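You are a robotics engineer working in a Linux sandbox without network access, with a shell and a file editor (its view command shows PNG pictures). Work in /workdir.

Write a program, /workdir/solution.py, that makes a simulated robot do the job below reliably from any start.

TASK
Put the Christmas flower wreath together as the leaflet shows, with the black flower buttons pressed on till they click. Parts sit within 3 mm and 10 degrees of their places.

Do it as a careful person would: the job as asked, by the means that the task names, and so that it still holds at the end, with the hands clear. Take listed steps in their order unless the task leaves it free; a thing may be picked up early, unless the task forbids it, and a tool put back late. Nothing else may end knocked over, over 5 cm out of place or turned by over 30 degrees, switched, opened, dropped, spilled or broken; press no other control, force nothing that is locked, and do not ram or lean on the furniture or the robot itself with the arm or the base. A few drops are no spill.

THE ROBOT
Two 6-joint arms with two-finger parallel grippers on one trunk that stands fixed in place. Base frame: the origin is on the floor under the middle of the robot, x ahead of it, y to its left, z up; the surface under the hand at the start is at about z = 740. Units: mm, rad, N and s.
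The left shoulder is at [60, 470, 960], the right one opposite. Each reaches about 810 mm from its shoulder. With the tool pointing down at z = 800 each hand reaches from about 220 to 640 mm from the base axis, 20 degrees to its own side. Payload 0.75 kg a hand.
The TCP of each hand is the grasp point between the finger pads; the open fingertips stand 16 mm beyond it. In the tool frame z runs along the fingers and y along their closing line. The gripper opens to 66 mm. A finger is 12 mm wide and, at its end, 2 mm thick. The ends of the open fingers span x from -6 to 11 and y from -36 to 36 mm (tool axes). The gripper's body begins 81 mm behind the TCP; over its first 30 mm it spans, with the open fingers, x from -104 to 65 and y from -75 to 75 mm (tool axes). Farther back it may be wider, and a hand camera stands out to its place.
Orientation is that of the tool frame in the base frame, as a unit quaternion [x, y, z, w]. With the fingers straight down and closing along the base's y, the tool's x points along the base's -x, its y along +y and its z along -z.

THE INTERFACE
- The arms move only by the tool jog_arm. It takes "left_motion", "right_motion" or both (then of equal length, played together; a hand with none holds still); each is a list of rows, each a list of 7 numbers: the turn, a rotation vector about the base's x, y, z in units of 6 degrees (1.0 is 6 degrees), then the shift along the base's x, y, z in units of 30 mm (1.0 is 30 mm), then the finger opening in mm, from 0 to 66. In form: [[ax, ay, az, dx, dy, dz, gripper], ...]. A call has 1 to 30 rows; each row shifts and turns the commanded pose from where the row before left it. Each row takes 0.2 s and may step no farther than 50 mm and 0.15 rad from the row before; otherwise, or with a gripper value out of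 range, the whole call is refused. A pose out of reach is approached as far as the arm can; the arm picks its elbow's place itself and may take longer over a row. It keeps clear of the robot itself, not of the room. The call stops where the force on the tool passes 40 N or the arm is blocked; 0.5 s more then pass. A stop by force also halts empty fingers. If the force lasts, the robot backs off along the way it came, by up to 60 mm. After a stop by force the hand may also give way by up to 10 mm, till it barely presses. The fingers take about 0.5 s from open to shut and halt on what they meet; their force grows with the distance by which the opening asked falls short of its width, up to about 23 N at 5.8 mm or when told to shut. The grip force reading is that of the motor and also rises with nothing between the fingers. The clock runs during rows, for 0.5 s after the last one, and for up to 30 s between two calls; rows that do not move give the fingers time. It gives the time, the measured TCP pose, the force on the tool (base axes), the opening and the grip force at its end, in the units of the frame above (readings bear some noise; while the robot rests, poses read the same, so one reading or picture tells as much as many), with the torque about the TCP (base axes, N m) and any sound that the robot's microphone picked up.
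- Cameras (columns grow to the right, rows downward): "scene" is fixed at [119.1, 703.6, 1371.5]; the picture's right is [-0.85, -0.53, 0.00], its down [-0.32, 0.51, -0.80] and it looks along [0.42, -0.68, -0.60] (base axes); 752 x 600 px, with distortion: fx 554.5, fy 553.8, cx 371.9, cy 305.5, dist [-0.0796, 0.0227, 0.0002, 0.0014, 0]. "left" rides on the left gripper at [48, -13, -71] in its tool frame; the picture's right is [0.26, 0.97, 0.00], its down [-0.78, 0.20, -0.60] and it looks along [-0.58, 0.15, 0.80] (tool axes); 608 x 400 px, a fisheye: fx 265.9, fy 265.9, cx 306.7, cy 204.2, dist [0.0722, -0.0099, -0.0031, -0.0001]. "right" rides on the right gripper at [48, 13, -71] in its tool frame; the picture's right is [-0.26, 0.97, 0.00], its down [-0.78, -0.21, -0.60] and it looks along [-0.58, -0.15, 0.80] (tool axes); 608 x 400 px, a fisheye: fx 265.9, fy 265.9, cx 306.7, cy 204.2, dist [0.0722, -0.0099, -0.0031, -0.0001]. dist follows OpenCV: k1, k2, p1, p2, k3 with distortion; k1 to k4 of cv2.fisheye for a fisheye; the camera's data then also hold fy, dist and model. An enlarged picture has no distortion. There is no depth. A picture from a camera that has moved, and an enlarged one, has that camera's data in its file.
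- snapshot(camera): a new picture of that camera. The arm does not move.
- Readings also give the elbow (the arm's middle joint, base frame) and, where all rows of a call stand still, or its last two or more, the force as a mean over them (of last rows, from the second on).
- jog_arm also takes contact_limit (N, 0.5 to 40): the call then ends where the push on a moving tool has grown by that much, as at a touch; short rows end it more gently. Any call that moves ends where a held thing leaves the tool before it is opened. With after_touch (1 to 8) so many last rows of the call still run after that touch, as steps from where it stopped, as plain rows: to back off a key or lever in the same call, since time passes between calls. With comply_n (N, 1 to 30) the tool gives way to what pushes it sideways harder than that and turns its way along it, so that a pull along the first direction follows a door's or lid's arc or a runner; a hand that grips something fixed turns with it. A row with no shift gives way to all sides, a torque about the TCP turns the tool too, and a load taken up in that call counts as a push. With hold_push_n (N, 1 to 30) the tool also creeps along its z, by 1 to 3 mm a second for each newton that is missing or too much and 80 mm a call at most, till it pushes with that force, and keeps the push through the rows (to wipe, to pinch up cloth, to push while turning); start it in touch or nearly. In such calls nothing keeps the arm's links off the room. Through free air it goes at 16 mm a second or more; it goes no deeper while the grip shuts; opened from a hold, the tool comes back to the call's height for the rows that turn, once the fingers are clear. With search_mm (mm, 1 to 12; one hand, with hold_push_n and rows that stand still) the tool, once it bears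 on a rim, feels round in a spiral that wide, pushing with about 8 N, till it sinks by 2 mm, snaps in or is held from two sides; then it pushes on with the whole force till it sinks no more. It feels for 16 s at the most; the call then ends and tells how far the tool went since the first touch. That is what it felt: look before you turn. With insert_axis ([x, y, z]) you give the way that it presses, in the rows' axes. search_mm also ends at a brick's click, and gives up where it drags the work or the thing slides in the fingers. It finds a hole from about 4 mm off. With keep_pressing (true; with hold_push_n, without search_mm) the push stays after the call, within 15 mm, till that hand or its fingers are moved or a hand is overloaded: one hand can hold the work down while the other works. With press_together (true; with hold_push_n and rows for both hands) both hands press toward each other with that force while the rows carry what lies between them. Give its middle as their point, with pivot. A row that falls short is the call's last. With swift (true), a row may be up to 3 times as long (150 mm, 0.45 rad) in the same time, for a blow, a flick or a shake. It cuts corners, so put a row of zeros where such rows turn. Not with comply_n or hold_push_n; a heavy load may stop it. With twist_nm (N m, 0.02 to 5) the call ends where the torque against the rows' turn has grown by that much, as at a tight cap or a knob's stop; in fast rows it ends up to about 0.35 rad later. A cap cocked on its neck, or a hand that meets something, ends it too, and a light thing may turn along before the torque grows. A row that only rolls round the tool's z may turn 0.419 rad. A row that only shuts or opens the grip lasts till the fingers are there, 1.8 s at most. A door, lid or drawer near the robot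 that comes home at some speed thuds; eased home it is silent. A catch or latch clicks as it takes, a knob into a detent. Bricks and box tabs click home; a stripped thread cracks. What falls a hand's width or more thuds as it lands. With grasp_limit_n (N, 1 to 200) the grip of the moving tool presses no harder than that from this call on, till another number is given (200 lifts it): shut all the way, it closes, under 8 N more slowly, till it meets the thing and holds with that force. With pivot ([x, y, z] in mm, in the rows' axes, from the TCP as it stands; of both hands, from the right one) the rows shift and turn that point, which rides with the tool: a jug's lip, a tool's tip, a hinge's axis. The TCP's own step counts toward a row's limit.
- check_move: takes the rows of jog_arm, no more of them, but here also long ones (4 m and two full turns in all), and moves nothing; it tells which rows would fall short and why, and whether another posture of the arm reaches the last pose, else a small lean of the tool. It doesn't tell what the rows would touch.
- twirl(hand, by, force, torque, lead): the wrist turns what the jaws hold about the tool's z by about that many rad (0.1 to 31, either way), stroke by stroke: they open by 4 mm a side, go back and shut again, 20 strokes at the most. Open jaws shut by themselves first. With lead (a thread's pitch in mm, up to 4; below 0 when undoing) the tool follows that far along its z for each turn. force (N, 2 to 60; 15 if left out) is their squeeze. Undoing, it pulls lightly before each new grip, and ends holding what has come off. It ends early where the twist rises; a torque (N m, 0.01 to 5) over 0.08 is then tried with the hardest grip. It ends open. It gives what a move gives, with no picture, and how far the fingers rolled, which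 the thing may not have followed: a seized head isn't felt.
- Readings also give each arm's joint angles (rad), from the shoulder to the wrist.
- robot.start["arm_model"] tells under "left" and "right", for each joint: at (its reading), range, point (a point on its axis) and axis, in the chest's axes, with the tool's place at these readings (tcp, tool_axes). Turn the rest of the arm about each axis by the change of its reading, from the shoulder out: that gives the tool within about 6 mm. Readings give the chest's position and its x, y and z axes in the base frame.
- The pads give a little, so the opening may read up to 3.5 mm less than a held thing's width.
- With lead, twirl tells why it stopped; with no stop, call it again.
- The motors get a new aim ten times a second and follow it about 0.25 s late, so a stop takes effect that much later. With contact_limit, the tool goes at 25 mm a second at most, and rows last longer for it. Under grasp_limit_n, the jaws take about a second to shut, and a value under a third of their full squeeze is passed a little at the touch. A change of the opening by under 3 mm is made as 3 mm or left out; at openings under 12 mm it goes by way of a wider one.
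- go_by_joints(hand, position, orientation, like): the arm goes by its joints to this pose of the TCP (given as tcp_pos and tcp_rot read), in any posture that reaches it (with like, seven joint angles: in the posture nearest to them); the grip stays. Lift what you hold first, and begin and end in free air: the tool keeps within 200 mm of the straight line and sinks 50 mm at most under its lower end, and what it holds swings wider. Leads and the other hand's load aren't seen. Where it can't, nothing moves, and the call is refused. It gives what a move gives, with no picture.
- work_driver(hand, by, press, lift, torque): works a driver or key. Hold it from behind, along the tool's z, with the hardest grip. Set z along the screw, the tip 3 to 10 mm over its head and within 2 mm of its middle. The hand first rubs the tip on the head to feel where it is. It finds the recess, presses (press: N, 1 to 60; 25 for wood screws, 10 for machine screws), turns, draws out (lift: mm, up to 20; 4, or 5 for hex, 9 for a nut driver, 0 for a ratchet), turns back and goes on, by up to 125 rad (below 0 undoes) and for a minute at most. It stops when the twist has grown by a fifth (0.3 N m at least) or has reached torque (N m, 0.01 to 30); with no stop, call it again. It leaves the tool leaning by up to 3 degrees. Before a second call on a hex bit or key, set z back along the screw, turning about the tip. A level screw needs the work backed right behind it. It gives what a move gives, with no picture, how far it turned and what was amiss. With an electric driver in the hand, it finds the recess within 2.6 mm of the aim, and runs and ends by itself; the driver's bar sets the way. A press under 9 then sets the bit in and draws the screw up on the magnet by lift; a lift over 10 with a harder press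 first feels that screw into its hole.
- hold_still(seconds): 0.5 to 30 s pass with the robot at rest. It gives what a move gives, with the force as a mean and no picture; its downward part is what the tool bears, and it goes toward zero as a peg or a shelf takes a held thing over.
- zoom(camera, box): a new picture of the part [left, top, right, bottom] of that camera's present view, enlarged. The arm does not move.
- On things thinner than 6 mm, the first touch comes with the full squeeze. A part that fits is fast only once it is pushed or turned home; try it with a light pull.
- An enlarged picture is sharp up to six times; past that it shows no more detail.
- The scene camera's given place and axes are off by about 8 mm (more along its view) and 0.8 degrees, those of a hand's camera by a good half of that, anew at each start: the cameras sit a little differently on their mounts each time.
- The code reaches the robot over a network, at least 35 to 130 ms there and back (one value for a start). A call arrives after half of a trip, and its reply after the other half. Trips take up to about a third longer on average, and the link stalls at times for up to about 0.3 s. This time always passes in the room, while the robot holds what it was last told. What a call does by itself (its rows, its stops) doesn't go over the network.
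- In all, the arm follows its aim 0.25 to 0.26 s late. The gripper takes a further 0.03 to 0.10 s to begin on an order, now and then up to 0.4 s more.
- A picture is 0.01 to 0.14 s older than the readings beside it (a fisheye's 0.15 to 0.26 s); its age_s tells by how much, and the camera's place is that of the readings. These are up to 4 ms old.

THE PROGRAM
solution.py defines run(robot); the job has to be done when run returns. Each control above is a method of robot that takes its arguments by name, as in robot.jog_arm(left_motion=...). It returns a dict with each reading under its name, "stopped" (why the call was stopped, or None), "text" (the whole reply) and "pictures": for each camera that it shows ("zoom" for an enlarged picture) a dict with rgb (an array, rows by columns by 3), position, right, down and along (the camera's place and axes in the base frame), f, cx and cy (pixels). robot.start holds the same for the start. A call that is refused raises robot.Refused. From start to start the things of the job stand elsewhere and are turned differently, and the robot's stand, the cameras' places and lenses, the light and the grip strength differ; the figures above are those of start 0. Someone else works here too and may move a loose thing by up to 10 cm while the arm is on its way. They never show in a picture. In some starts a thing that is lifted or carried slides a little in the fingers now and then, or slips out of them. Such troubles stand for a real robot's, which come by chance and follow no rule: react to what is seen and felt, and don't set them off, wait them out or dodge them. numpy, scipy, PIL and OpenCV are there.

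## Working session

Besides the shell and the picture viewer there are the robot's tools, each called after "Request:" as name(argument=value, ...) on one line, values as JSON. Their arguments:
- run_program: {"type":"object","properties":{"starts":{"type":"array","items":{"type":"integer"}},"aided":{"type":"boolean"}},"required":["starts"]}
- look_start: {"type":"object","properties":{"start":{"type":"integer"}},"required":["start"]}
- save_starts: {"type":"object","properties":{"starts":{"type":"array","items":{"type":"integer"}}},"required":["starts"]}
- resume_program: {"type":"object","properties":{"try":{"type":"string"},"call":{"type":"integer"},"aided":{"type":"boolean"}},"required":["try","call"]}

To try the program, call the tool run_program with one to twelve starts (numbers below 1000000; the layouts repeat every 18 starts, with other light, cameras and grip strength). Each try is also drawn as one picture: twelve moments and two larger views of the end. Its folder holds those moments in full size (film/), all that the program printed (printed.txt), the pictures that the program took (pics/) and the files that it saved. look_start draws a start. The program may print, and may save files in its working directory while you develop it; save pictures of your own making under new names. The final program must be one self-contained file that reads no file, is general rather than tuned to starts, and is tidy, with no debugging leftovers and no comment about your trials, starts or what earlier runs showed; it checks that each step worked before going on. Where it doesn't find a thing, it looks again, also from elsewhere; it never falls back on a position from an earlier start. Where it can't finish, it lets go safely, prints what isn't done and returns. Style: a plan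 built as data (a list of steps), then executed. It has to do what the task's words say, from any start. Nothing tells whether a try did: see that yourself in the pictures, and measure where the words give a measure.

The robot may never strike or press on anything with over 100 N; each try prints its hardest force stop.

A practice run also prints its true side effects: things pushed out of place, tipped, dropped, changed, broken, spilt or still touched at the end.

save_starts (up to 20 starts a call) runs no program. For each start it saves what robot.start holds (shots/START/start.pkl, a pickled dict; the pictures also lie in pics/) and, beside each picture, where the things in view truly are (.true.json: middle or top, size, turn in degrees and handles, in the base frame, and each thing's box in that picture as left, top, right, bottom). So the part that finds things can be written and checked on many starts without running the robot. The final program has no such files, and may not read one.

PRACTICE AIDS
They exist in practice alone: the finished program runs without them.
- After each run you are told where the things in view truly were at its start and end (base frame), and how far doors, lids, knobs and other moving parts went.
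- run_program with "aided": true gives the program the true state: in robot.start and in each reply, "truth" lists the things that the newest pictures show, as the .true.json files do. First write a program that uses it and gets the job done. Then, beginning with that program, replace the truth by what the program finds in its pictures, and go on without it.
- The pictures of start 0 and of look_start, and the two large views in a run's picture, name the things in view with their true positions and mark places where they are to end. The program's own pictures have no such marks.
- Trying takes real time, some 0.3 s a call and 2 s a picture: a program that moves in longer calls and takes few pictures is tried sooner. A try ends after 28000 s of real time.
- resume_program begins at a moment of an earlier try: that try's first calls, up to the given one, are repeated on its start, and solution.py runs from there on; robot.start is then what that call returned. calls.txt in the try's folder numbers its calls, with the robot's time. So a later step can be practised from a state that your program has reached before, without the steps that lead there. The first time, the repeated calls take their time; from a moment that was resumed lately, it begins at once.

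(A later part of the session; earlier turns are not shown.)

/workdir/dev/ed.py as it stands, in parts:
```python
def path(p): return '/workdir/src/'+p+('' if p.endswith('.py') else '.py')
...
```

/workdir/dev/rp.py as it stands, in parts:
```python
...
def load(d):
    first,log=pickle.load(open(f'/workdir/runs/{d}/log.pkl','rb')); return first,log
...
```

```bash
cd /workdir; cut -c1-200 dev/chk.py | tail -32; ls runs/062_start1061 runs/062_start1061/film
```

```text
import numpy as np
# ring yaw ; leaves ; flowers (pink,orange,teal,yellow) ; collars ; candles   (true end values as reported)
D={612:(-38,[(352,-20,12),(488,-4,103),(504,-140,12),(368,-156,-77)],[(367,-158,-128),(505,-141,-40),(488,-5,-92),(350,-21,-146)],[(440,-176,-83),(524,-69,-53),(331,-92,-173),(417,16,-83)],[(331,-92),
613:(-176,[(463,-35,55),(358,54,-37),(373,-139,144),(269,-50,-126)],[(358,53,-121),(267,-50,-177),(372,-138,130),(463,-34,77)],[(302,-116,169),(429,31,-11),(293,21,-161),(439,-106,139)],[(303,-116),(4
614:(-169,[(340,60,153),(454,-16,62),(264,-54,62),(379,-130,-28)],[(342,61,30),(262,-54,-169),(377,-129,135),(454,-14,83)],[(305,-115,117),(413,46,-3),(440,-89,87),(278,18,-153)],[(306,-116),(278,19),
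617:(-173,[(375,-48,147),(352,145,147),(267,37,57),(460,60,-123)],[(353,145,27),(269,35,-30),(374,-47,133),(460,62,83)],[(304,-28,171),(440,-11,143),(423,125,-68),(287,108,82)],[(440,-11),(287,109),(4
618:(134,[(457,157,-86),(454,20,5),(317,23,-86),(320,159,-176)],[(455,157,-170),(320,158,-80),(316,21,-136),(456,21,25)],[(389,187,-32),(385,-7,149),(484,87,-121),(290,92,58)],[(290,91),(484,88),(385,
622:(-167,[(352,155,153),(468,82,63),(395,-34,-27),(279,38,63)],[(351,153,-114),(281,37,-24),(394,-33,141),(468,84,85)],[(292,112,26),(455,9,-153),(425,143,-3),(322,-22,117)],[(322,-22),(456,9),(291,1
623:(-171,[(462,68,59),(352,149,-30),(270,39,59),(380,-43,149)],[(351,148,-116),(272,39,-27),(379,-42,136),(462,69,81)],[(288,111,-36),(444,-4,142),(308,-24,173),(424,131,-66)],[(444,-4),(288,111),(30
625:(86,[(240,-55,-134),(330,-159,136),(344,34,138),(434,-69,-134)],[(434,-70,-76),(344,35,86),(239,-55,177),(332,-160,-22)],[(410,1,-139),(401,-136,-48),(273,10,-169),(264,-126,161)],[(264,-126),(400
626:(98,[(363,124,-30),(390,-69,-32),(472,41,-122),(281,14,-122)],[(470,42,153),(362,122,-117),(281,15,45),(391,-69,-10)],[(454,-31,142),(317,-50,174),(434,105,-7),(299,86,-37)],[(318,-50),(454,-31),(
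627:(-125,[(314,144,-165),(337,9,104),(472,33,15),(448,168,-75)],[(314,142,-71),(336,7,-125),(473,32,-35),(448,166,-90)],[(297,71,70),(488,105,-111),(376,184,-20),(409,-7,160)],[(409,-7),(297,71),(376
628:(36,[(373,120,-5),(508,97,86),(350,-15,-94),(485,-39,176)],[(485,-36,90),(509,98,37),(374,119,-17),(351,-17,-74)],[(413,-55,80),(334,57,110),(525,24,-129),(445,136,81)],[(413,-55),(333,57),(524,25
629:(58,[(393,-38,18),(363,95,-70),(259,-69,-71),(229,65,-162)],[(393,-37,112),(361,95,-158),(231,65,4),(261,-70,-52)],[(289,108,41),(406,35,-46),(332,-82,163)],[(332,-81),(405,35),(289,108)],(320,7))
w=lambda a,p:(a+p/2)%p-p/2
e=lambda a:np.exp(1j*np.radians(a))
for s,(yaw,L,F,C,K,mid) in D.items():
    bow=yaw-90; c=complex(*mid)-11.5*e(bow)
    c=np.mean([complex(*p[:2]) for p in L])
    def near(p,off):
        k=int(np.argmin([abs(complex(*p[:2])-c-97.5*e(bow+off+90*k)) for k in range(4)])); return k,abs(complex(*p[:2])-c-97.5*e(bow+off+90*k))
    l=[(near(p,0)[1],abs(w(p[2]-bow-90*near(p,0)[0]-50,180))) for p in L]
    # a flower's reported middle is that of its box, 2 mm off its axis
    f=[(abs(complex(*p[:2])-1.6*e(p[2])-c-97.5*e(bow+90*k)),abs(w(p[2]-bow-90*k,72))) for k,p in enumerate(F)]
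    co=[(near(p,45)[1],abs(w(p[2]-bow-45-90*near(p,45)[0],60))) for p in C]
    print(s,'bow %.0f'%w(np.degrees(np.angle(complex(*mid)-c))-bow,360),'leaf',np.max(l,0).round(1),'flower',np.max(f,0).round(1),'collar',np.max(co,0).round(1),'candle %.1f'%max(near(p,45)[1] for p i
runs/062_start1061:
calls.txt
film
film.png
pics
printed.txt
solution.py

runs/062_start1061/film:
00_0s.png
01_50s.png
02_88s.png
03_140s.png
04_199s.png
05_310s.png
06_429s.png
07_631s.png
08_739s.png
09_916s.png
10_1072s.png
11_1274s.png
```

View /workdir/runs/062_start1061/film.png

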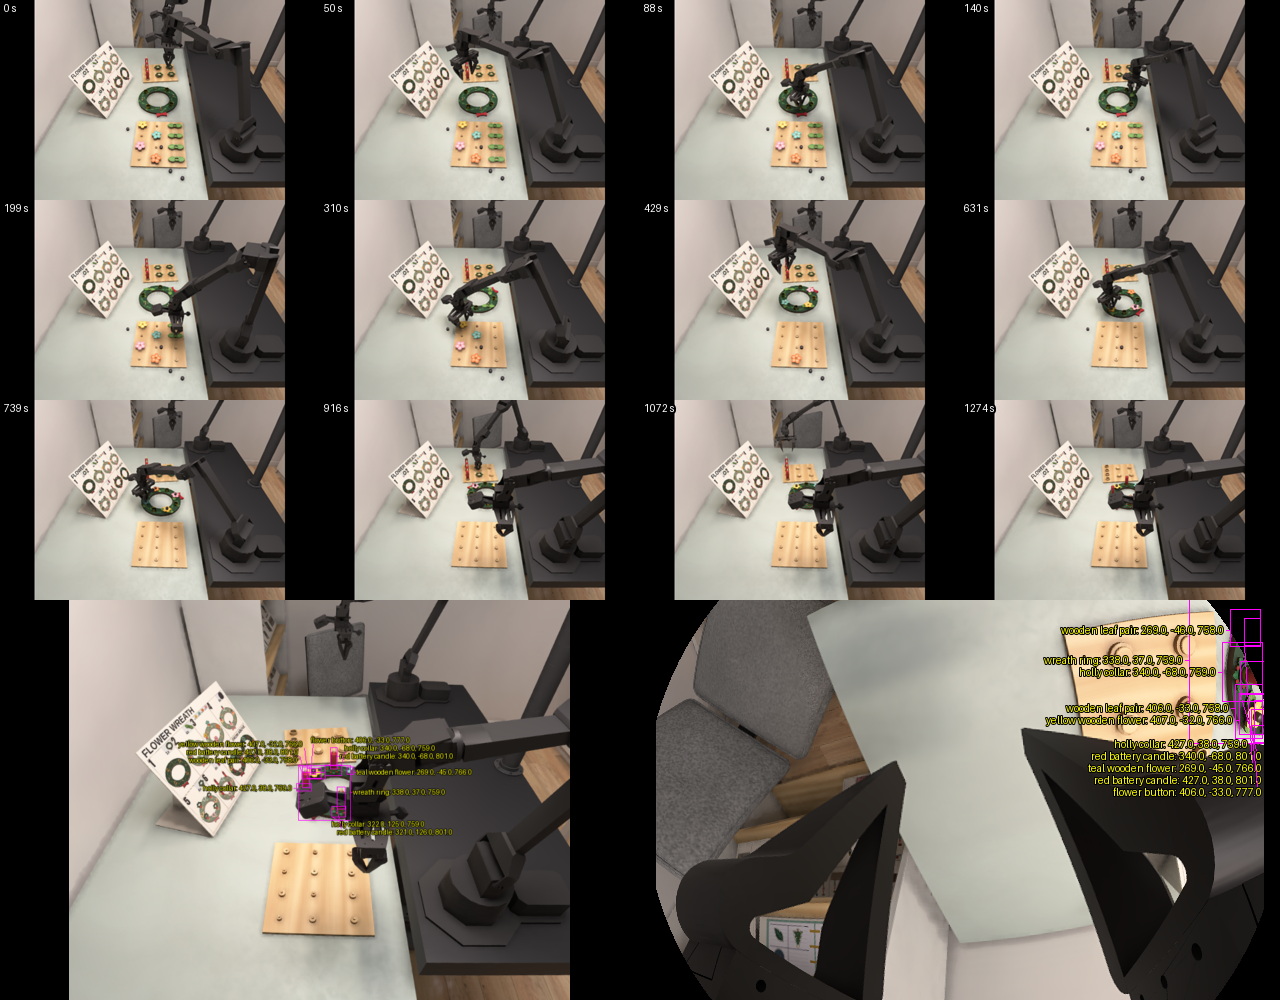

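```bash
cd /workdir; cat > dev/chk62.py <<'E'
import numpy as np
N=None
# ring middle+yaw ; leaves ; flowers (pink,orange,teal,yellow) ; collars ; candles   (true end values as reported)
D={
942:((391,135,133),[(454,194,-85),(449,56,3),(312,61,-88),(317,199,-177)],[(452,194,-173),(317,197,-83),(311,60,-137),(451,57,25)],[(286,131,55),(479,124,178),(386,225,-31),(380,30,148)],[(379,31),(386,225),(286,131)]),
1045:((392,-21,63),[(427,71,113),(338,-102,-67),(468,-60,-157),(296,29,-157)],[(468,-62,-100),(428,72,64),(295,29,152),(339,-103,-46)],[(475,13,77),(353,77,-12),(411,-108,167),(289,-45,-162)],[(290,-45),(412,-108),(353,77)]),
1047:((395,17,96),[(288,6,57),(373,112,146),(480,26,57),(395,-81,-34)],[(479,27,151),(373,111,-121),(289,7,42),(395,-81,-12)],[(460,-45,-39),(445,92,-69),(324,-60,111),(309,77,141)],[(323,-60),(460,-45),(308,77)]),
1048:((364,-20,-137),[(437,-99,1),(305,43,-175),(442,38,93),(300,-94,93)],[(305,41,-83),(302,-94,7),(436,-99,169),(441,39,114)],[(468,-31,-61),(375,69,-32),(368,-125,88),(274,-24,178)],[(368,-125),(274,-24),(468,-31)]),
1049:((357,67,-170),[(376,-40,150),(342,151,150),(264,39,62),(455,73,-119)],[(344,152,29),(265,38,-26),(375,-39,136),(455,75,83)],[(438,0,145),(303,-24,174),(415,135,-64),(280,112,85)],[(439,1),(279,111),(414,135)]),
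1050:((376,107,-34),[(327,37,107),(302,171,-164),(462,62,16),(437,197,106)],[(329,37,20),(462,60,-107),(438,198,55),(300,170,-144)],[(400,21,161),(364,212,-19),(287,99,71),(477,134,-110)],[(400,21),(364,212),(287,98)]),
1051:((419,32,-170),[(517,39,-120),(438,-74,-30),(326,5,-120),(404,117,150)],[(406,118,28),(325,6,118),(438,-73,136),(516,38,-134)],[(366,-58,115),(501,-34,-155),(477,101,-65),(342,77,85)],[(366,-58),(341,77),(501,-33)]),
1054:((372,68,-168),[(355,152,152),(469,77,62),(395,-38,-28),(280,37,62)],[(353,151,-114),(281,36,-24),(396,-40,-77),(470,79,85)],[(293,110,27),(456,4,-152),(428,138,-63),(322,-25,117)],[(322,-25),(456,5),(293,109)]),
1056:((430,-93,85),[(322,-83,45),(427,5,135),(515,-100,-135),(411,-188,-44)],[(514,-99,139),(427,7,86),(323,-82,31),(412,-189,-22)],[(344,-154,160),(493,-29,-19),(357,-17,-170),(481,-166,130)],[(345,-154),(481,-166),(356,-18)]),
1057:((353,-67,-89),[(461,-66,51),(363,30,-41),(366,-164,141),(267,-68,-129)],[(267,-66,109),(365,-165,-88),(463,-65,1),(361,30,163)],[(431,2,-134),(433,-135,-45),(294,0,-163),(296,-136,166)],[(296,-136),(433,-134),(295,1)]),
1059:((401,93,-123),[(329,140,-163),(358,6,107),(492,34,17),(463,169,-73)],[(330,138,-69),(356,4,-122),(490,34,-177),(463,167,-85)],[(316,67,12),(505,107,-106),(390,182,-18),(431,-8,163)],[(316,67),(430,-8),(390,182)]),
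1061:((338,37,141),[(392,103,101),(256,90,10),(406,-33,11),(269,-46,-79)],[(391,103,-165),N,(269,-45,86),(407,-32,33)],[(427,38,-175),(322,125,36),(340,-68,-84)],[(340,-68),(427,38),(321,126)]),
}
w=lambda a,p:(a+p/2)%p-p/2
e=lambda a:np.exp(1j*np.radians(a))
for s,(R,L,F,C,K) in D.items():
    bow=R[2]-90; c=np.mean([complex(*p[:2]) for p in L])
    def near(p,off):
        k=int(np.argmin([abs(complex(*p[:2])-c-97.5*e(bow+off+90*k)) for k in range(4)])); return k,abs(complex(*p[:2])-c-97.5*e(bow+off+90*k))
    l=[(near(p,0)[1],abs(w(p[2]-bow-90*near(p,0)[0]-50,180))) for p in L]
    f=[(abs(complex(*p[:2])-1.6*e(p[2])-c-97.5*e(bow+90*k)),abs(w(p[2]-bow-90*k,72))) for k,p in enumerate(F) if p]
    co=[(near(p,45)[1],abs(w(p[2]-bow-45-90*near(p,45)[0],60))) for p in C]
    print(s,'ring off %.1f'%abs(complex(*R[:2])-c-11.5*e(bow)),'leaf',np.max(l,0).round(1),'flower',np.max(f,0).round(1),'collar',np.max(co,0).round(1),'candle %.1f'%max(near(p,45)[1] for p in K))
E
python dev/chk62.py; for d in runs/062_start*; do echo "$(basename $d) clicks=$(grep -ci click $d/calls.txt) last=$(ls $d/pics | grep png | tail -1)"; done; tail -4 runs/062_start1061/calls.txt | cut -c1-220
```

```text
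942 ring off 0.5 leaf [0.5 2. ] flower [0.7 0. ] collar [1.4 3. ] candle 1.1
1045 ring off 0.6 leaf [1.1 0. ] flower [1.2 1. ] collar [1.6 1. ] candle 0.9
1047 ring off 0.4 leaf [1.1 1. ] flower [0.9 1. ] collar [1.4 0. ] candle 0.7
1048 ring off 0.9 leaf [0.6 2. ] flower [1.2 1. ] collar [0.7 1. ] candle 0.7
1049 ring off 0.3 leaf [0.8 2. ] flower [0.9 1. ] collar [1.1 1. ] candle 1.3
1050 ring off 0.5 leaf [1.2 1. ] flower [1.1 2. ] collar [1.5 1. ] candle 0.8
1051 ring off 1.1 leaf [0.8 0. ] flower [1. 0.] collar [0.9 0. ] candle 1.2
1054 ring off 0.4 leaf [1.2 0. ] flower [0.8 1. ] collar [0.8 1. ] candle 1.2
1056 ring off 0.5 leaf [1. 1.] flower [0.7 1. ] collar [0.9 1. ] candle 1.2
1057 ring off 0.3 leaf [1. 2.] flower [1.5 1. ] collar [1.5 1. ] candle 1.6
1059 ring off 0.5 leaf [0.8 0. ] flower [1.1 2. ] collar [1. 2.] candle 0.9
1061 ring off 0.4 leaf [1.3 1. ] flower [1. 1.] collar [1.5 1. ] candle 1.1
062_start1045 clicks=0 last=850_right.png
062_start1047 clicks=0 last=902_right.png
062_start1048 clicks=0 last=924_right.png
062_start1049 clicks=0 last=999_right.png
062_start1050 clicks=0 last=999_left.png
062_start1051 clicks=0 last=999_right.png
062_start1054 clicks=0 last=998_right.png
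062_start1056 clicks=0 last=920_right.png
062_start1057 clicks=0 last=949_right.png
062_start1059 clicks=0 last=996_right.png
062_start1061 clicks=0 last=912_right.png
062_start942 clicks=0 last=999_right.png
851 1266.3 s jog_arm
852 1267.9 s jog_arm
853 1273.1 s jog_arm
854 1273.9 s go_by_joints
```

```bash
cd /workdir; python - <<'E'
import glob,os,cv2,numpy as np
ims=[]
for s in (942,1045,1047,1048,1049,1050,1051,1054,1056,1057,1059,1061):
    fs=sorted(glob.glob(f'runs/062_start{s}/pics/*_right.png'),key=lambda f:int(os.path.basename(f).split('_')[0]))
    snaps=[int(l.split()[0]) for l in open(f'runs/062_start{s}/calls.txt') if 'snapshot' in l]
    n=sum(1 for l in open(f'runs/062_start{s}/calls.txt') if l.split()[0].isdigit())
    print(s,[os.path.basename(f) for f in fs[-4:]],snaps[-2:],n)
E
```

```text
942 ['1059_right.png', '1062_right.png', '1065_right.png', '1068_right.png'] [1002, 1005] 1009
1045 ['839_right.png', '844_right.png', '847_right.png', '850_right.png'] [788, 791] 795
1047 ['892_right.png', '896_right.png', '899_right.png', '902_right.png'] [839, 842] 846
1048 ['915_right.png', '918_right.png', '921_right.png', '924_right.png'] [859, 862] 866
1049 ['1095_right.png', '1100_right.png', '1103_right.png', '1106_right.png'] [1038, 1041] 1045
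1050 ['1268_right.png', '1271_right.png', '1274_right.png', '1277_right.png'] [1207, 1210] 1214
1051 ['1242_right.png', '1245_right.png', '1248_right.png', '1251_right.png'] [1181, 1184] 1188
1054 ['1093_right.png', '1098_right.png', '1101_right.png', '1104_right.png'] [1037, 1040] 1044
1056 ['911_right.png', '914_right.png', '917_right.png', '920_right.png'] [857, 860] 864
1057 ['940_right.png', '943_right.png', '946_right.png', '949_right.png'] [886, 889] 893
1059 ['1294_right.png', '1297_right.png', '1300_right.png', '1303_right.png'] [1232, 1235] 1239
1061 ['903_right.png', '906_right.png', '909_right.png', '912_right.png'] [847, 850] 854
```

```bash
cd /workdir; python - <<'E'
import glob,os,cv2,numpy as np
ims=[]
for s in (942,1045,1047,1048,1049,1050,1051,1054,1056,1057,1059,1061):
    fs=sorted(glob.glob(f'runs/062_start{s}/pics/*_right.png'),key=lambda f:int(os.path.basename(f).split('_')[0]))
    im=cv2.imread(fs[-1])[0:300,140:480]; im=cv2.resize(im,None,fx=1.4,fy=1.4,interpolation=cv2.INTER_CUBIC)
    cv2.putText(im,str(s),(5,22),0,0.8,(255,0,0),2); ims.append(im)
cv2.imwrite('pics/end62.png',np.vstack([np.hstack(ims[i:i+4]) for i in range(0,12,4)]))
E
```

```text
(no output)
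```

View /workdir/pics/end62.png

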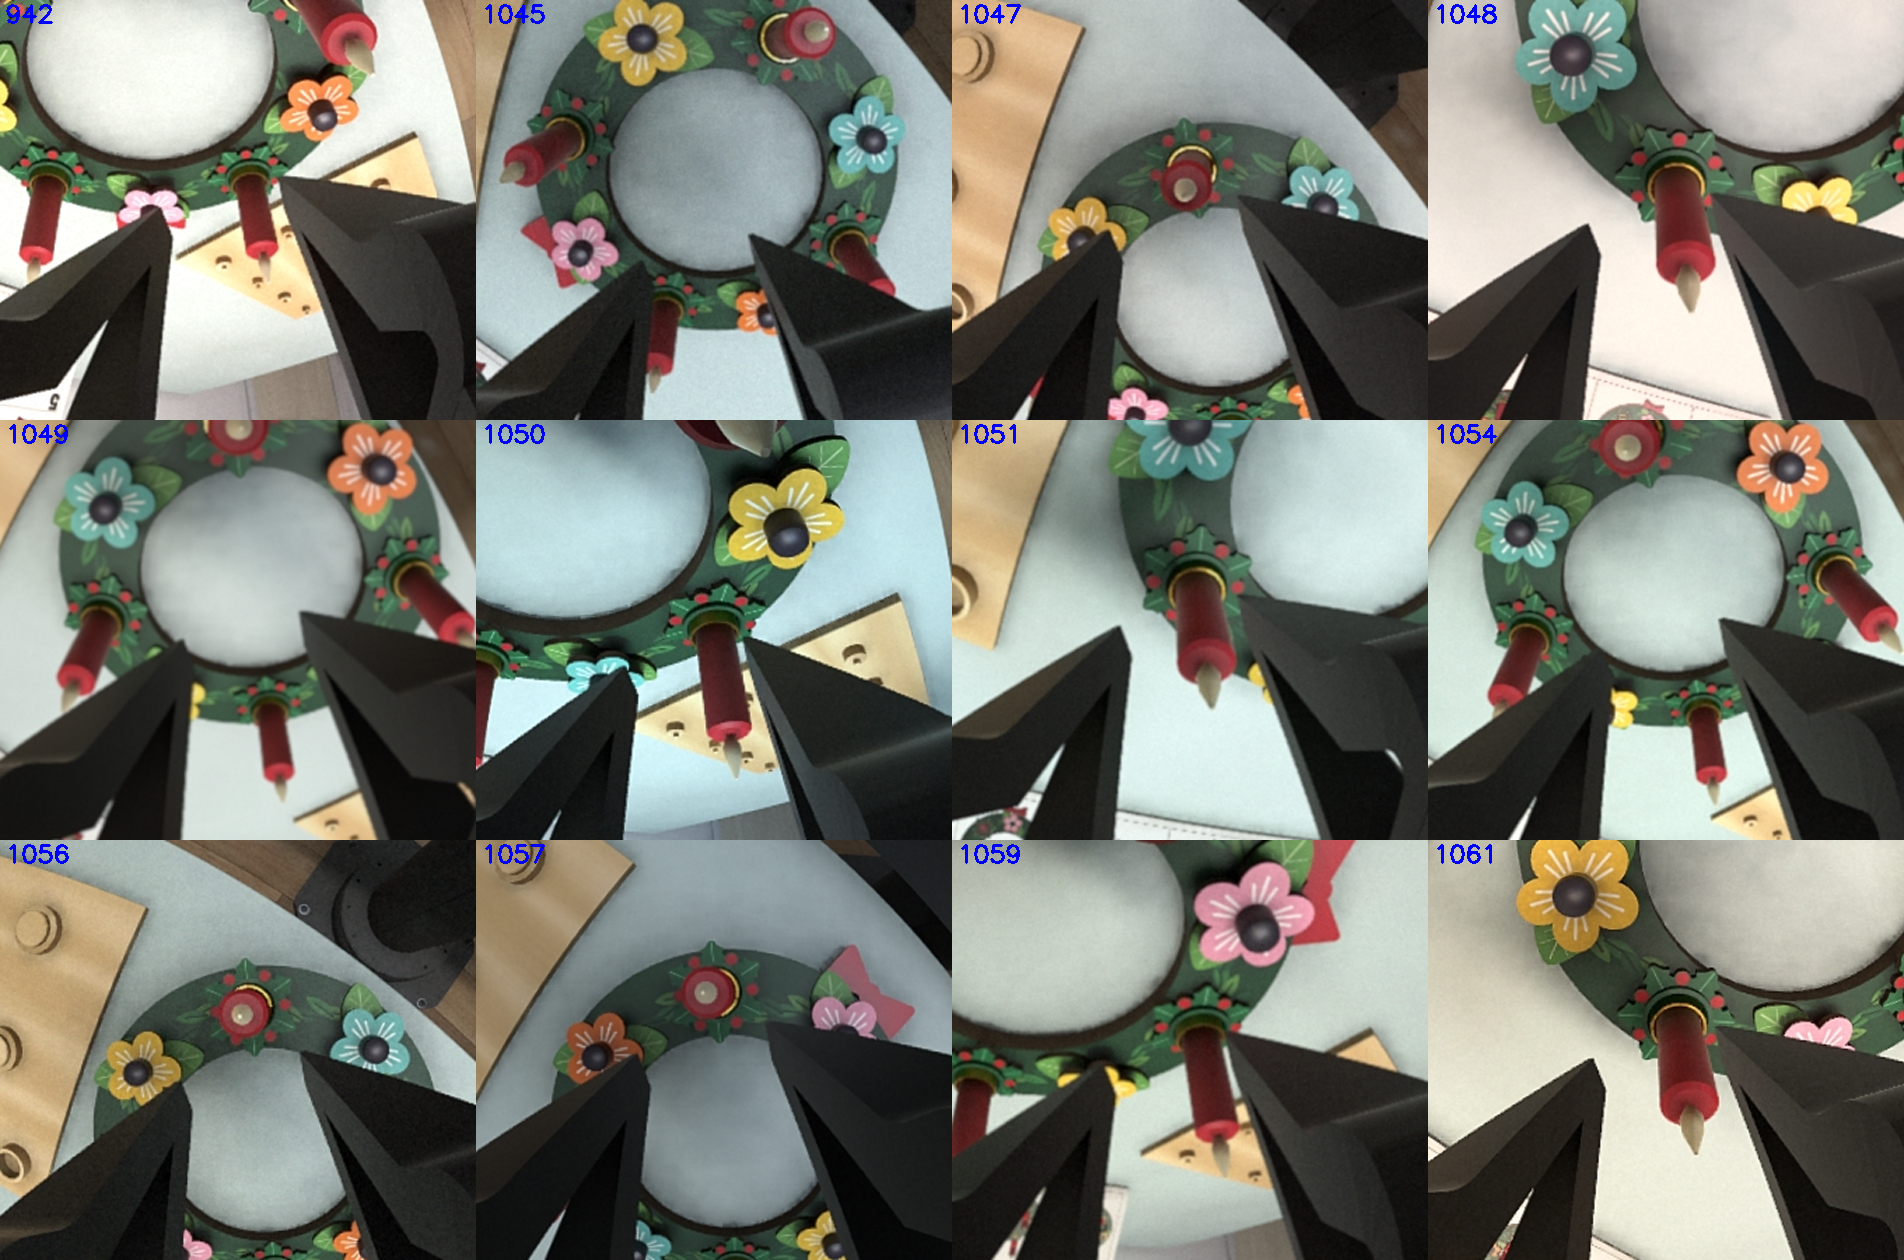

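```bash
cd /workdir; python - <<'E'
import glob,os,cv2,json,numpy as np
ims=[]
for s in (942,1045,1047,1048,1049,1050,1051,1054,1056,1057,1059,1061):
    fs=sorted(glob.glob(f'runs/062_start{s}/pics/*_right.png'),key=lambda f:int(os.path.basename(f).split('_')[0]))[-5:]
    z=[json.load(open(f[:-4]+'.json'))['position'][2] for f in fs]
    f=fs[int(np.argmax(z))]; print(s,os.path.basename(f),np.round(z))
    im=cv2.imread(f)[0:300,140:480]; im=cv2.resize(im,None,fx=1.4,fy=1.4,interpolation=cv2.INTER_CUBIC)
    cv2.putText(im,str(s),(5,22),0,0.8,(255,0,0),2); ims.append(im)
cv2.imwrite('pics/end62b.png',np.vstack([np.hstack(ims[i:i+4]) for i in range(0,12,4)]))
E
```

```text
942 1062_right.png [871. 926. 948. 930. 946.]
1045 850_right.png [910. 883. 863. 921. 977.]
1047 902_right.png [885. 866. 918. 972. 982.]
1048 918_right.png [868. 924. 981. 916. 925.]
1049 1106_right.png [917. 888. 869. 923. 966.]
1050 1274_right.png [890. 870. 923. 958. 901.]
1051 1248_right.png [886. 865. 919. 962. 922.]
1054 1104_right.png [916. 886. 866. 919. 962.]
1056 917_right.png [883. 865. 921. 985. 984.]
1057 946_right.png [887. 867. 923. 987. 984.]
1059 1300_right.png [882. 863. 920. 951. 893.]
1061 906_right.png [871. 927. 980. 921. 928.]
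```

View /workdir/pics/end62b.png

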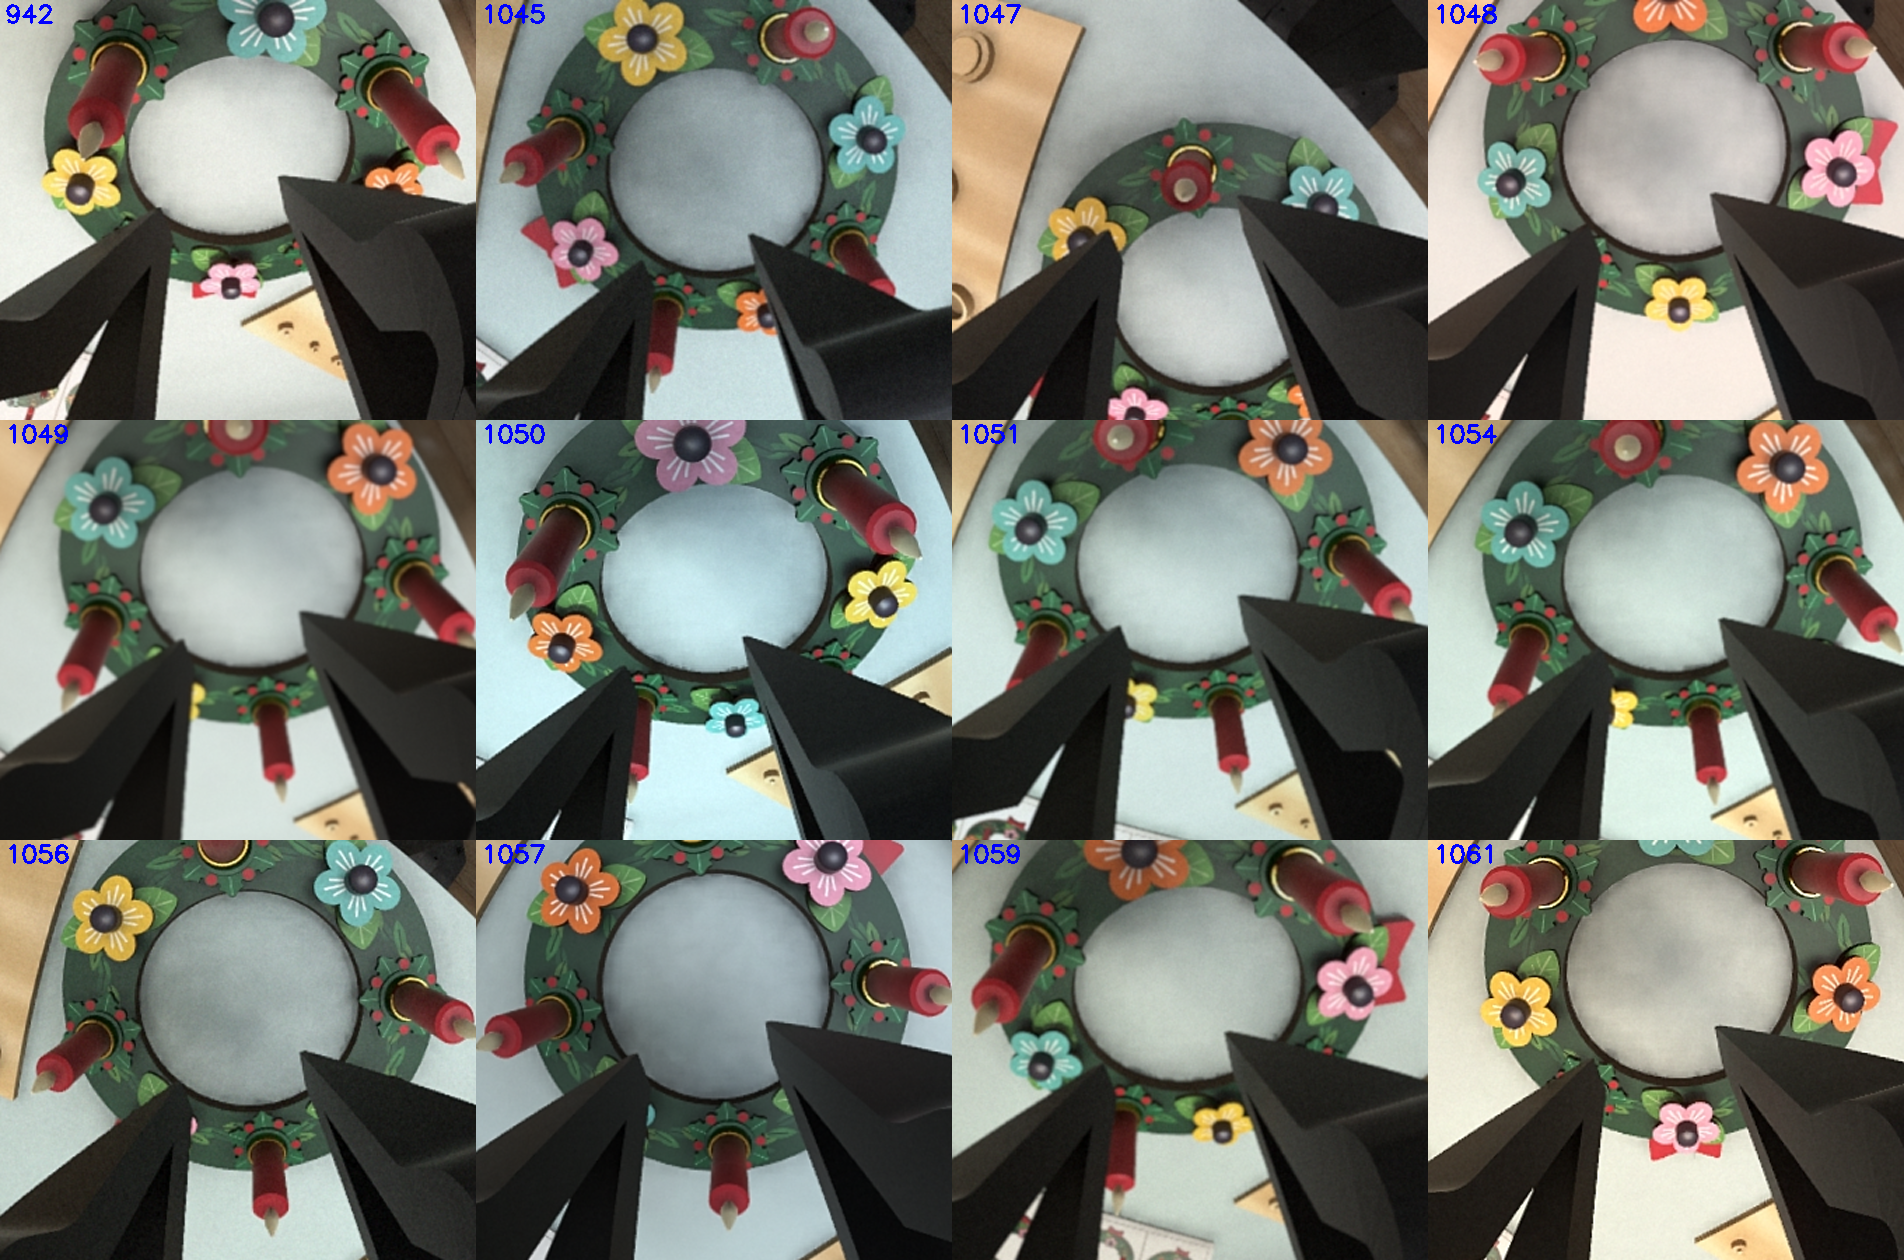

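```bash
cd /workdir; cat runs/062_start1050/printed.txt | head; cmp solution.py runs/062_start1050/solution.py && echo same; python - <<'E'
import glob,os,cv2,json,numpy as np
fs=sorted(glob.glob('runs/062_start1050/pics/*_right.png'),key=lambda f:int(os.path.basename(f).split('_')[0]))
fs=[f for f in fs if int(os.path.basename(f).split('_')[0])>700]
print(len(fs))
sel=fs[::max(1,len(fs)//48)][:56]; ims=[]
for f in sel:
    im=cv2.resize(cv2.imread(f)[0:300,140:480],None,fx=0.7,fy=0.7,interpolation=cv2.INTER_AREA); cv2.putText(im,os.path.basename(f).split('_')[0],(3,16),0,0.55,(255,0,0),2); ims.append(im)
while len(ims)%8: ims.append(ims[0]*0)
cv2.imwrite('pics/s1050.png',np.vstack([np.hstack(ims[i:i+8]) for i in range(0,len(ims),8)]))
E
```

```text
Setback: the collar does not show under the candle.
Setback: the collar does not sit in its place.
Setback: the collar is not where it was.
The wreath is complete.
same
135
```

View /workdir/pics/s1050.png

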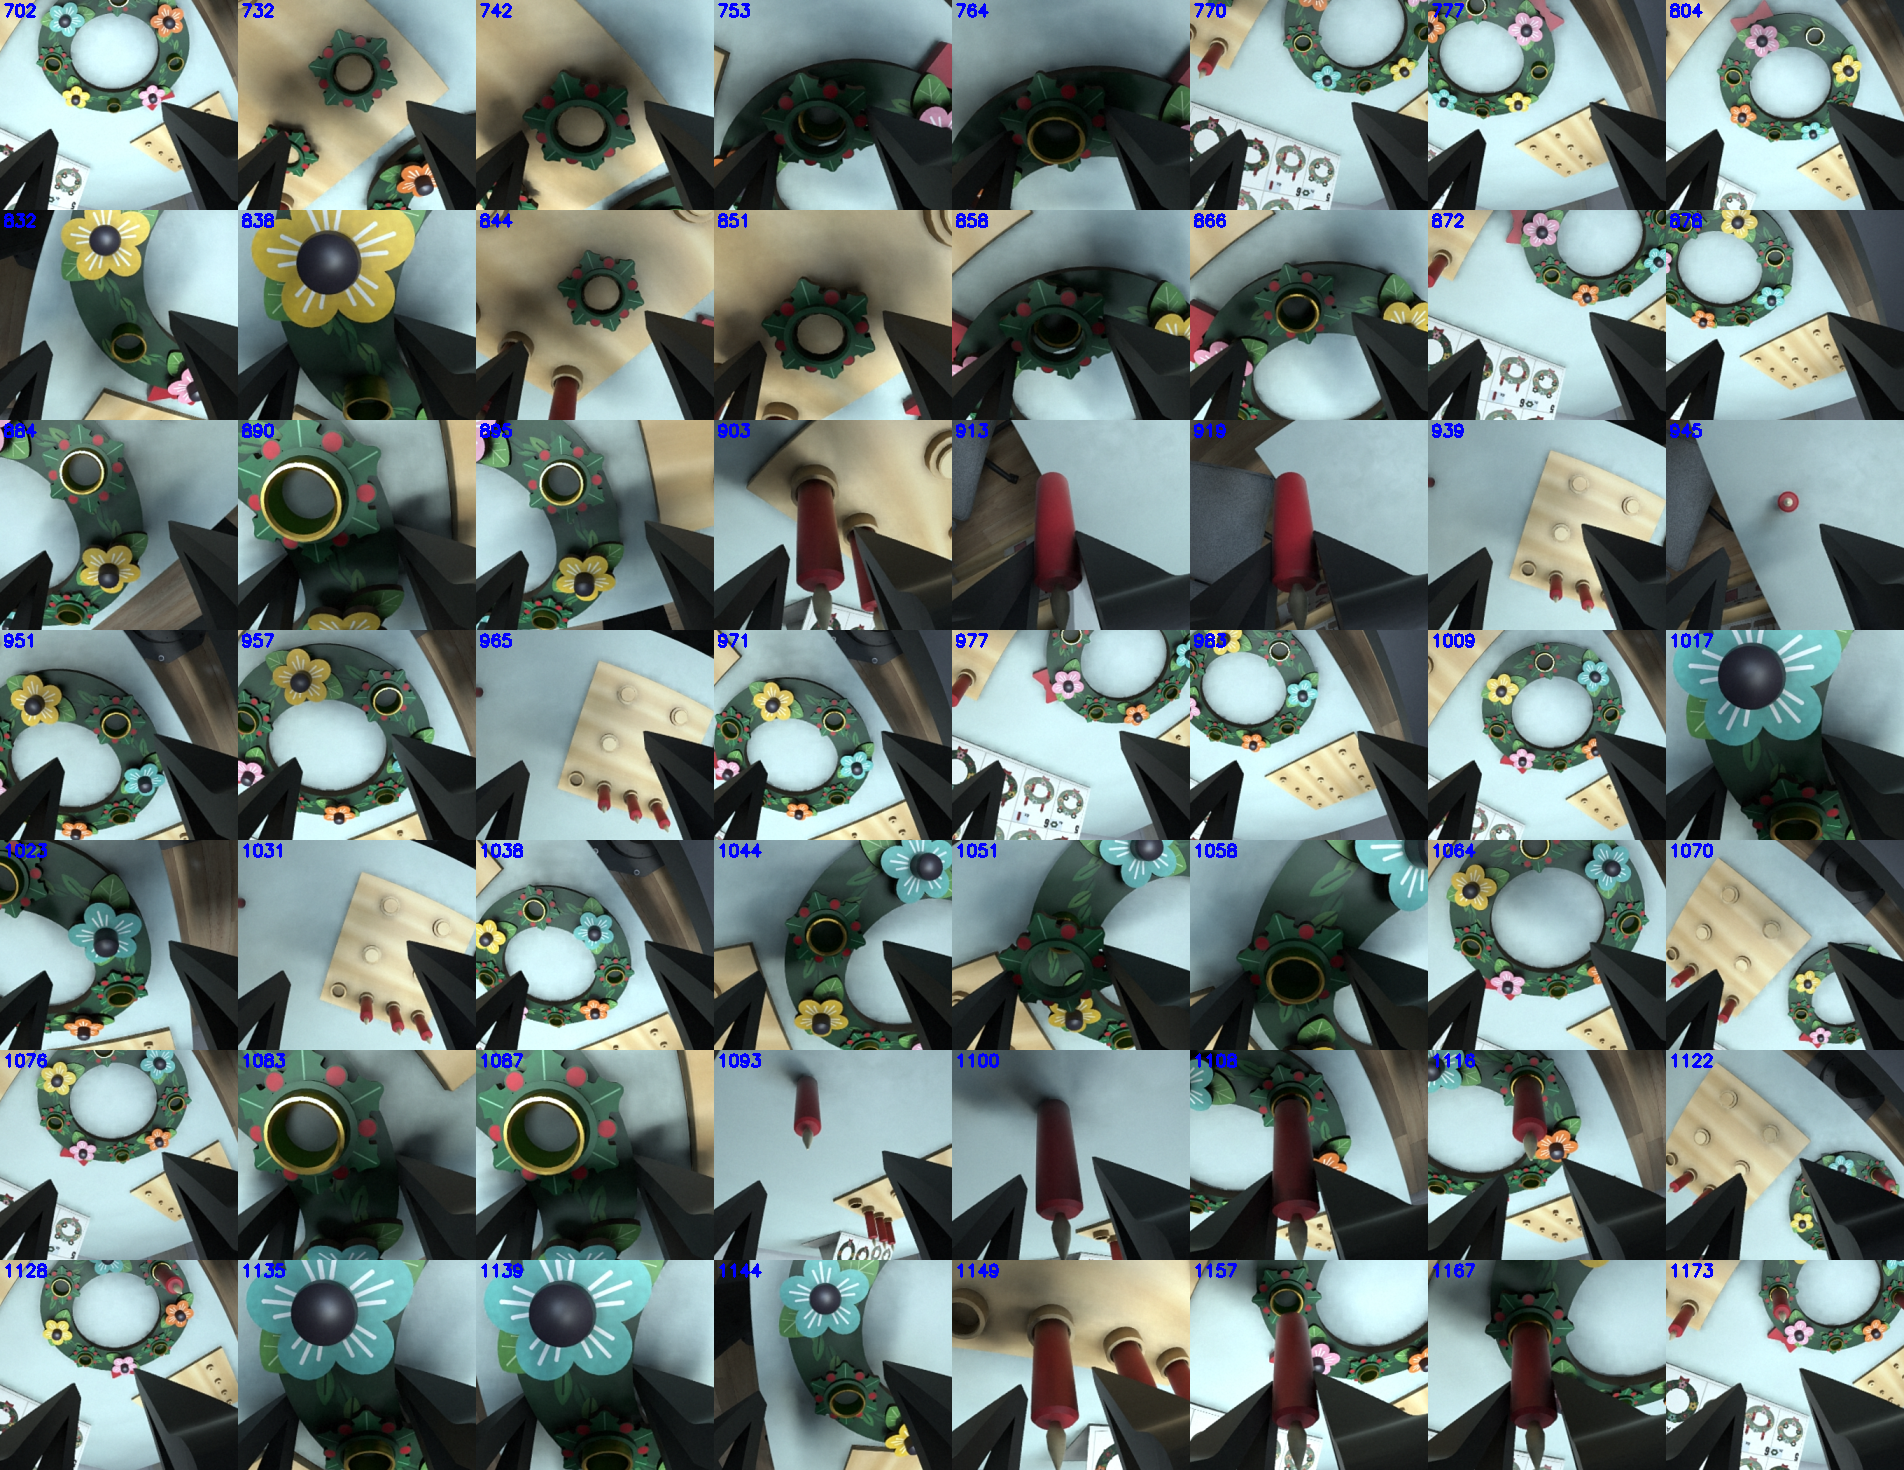

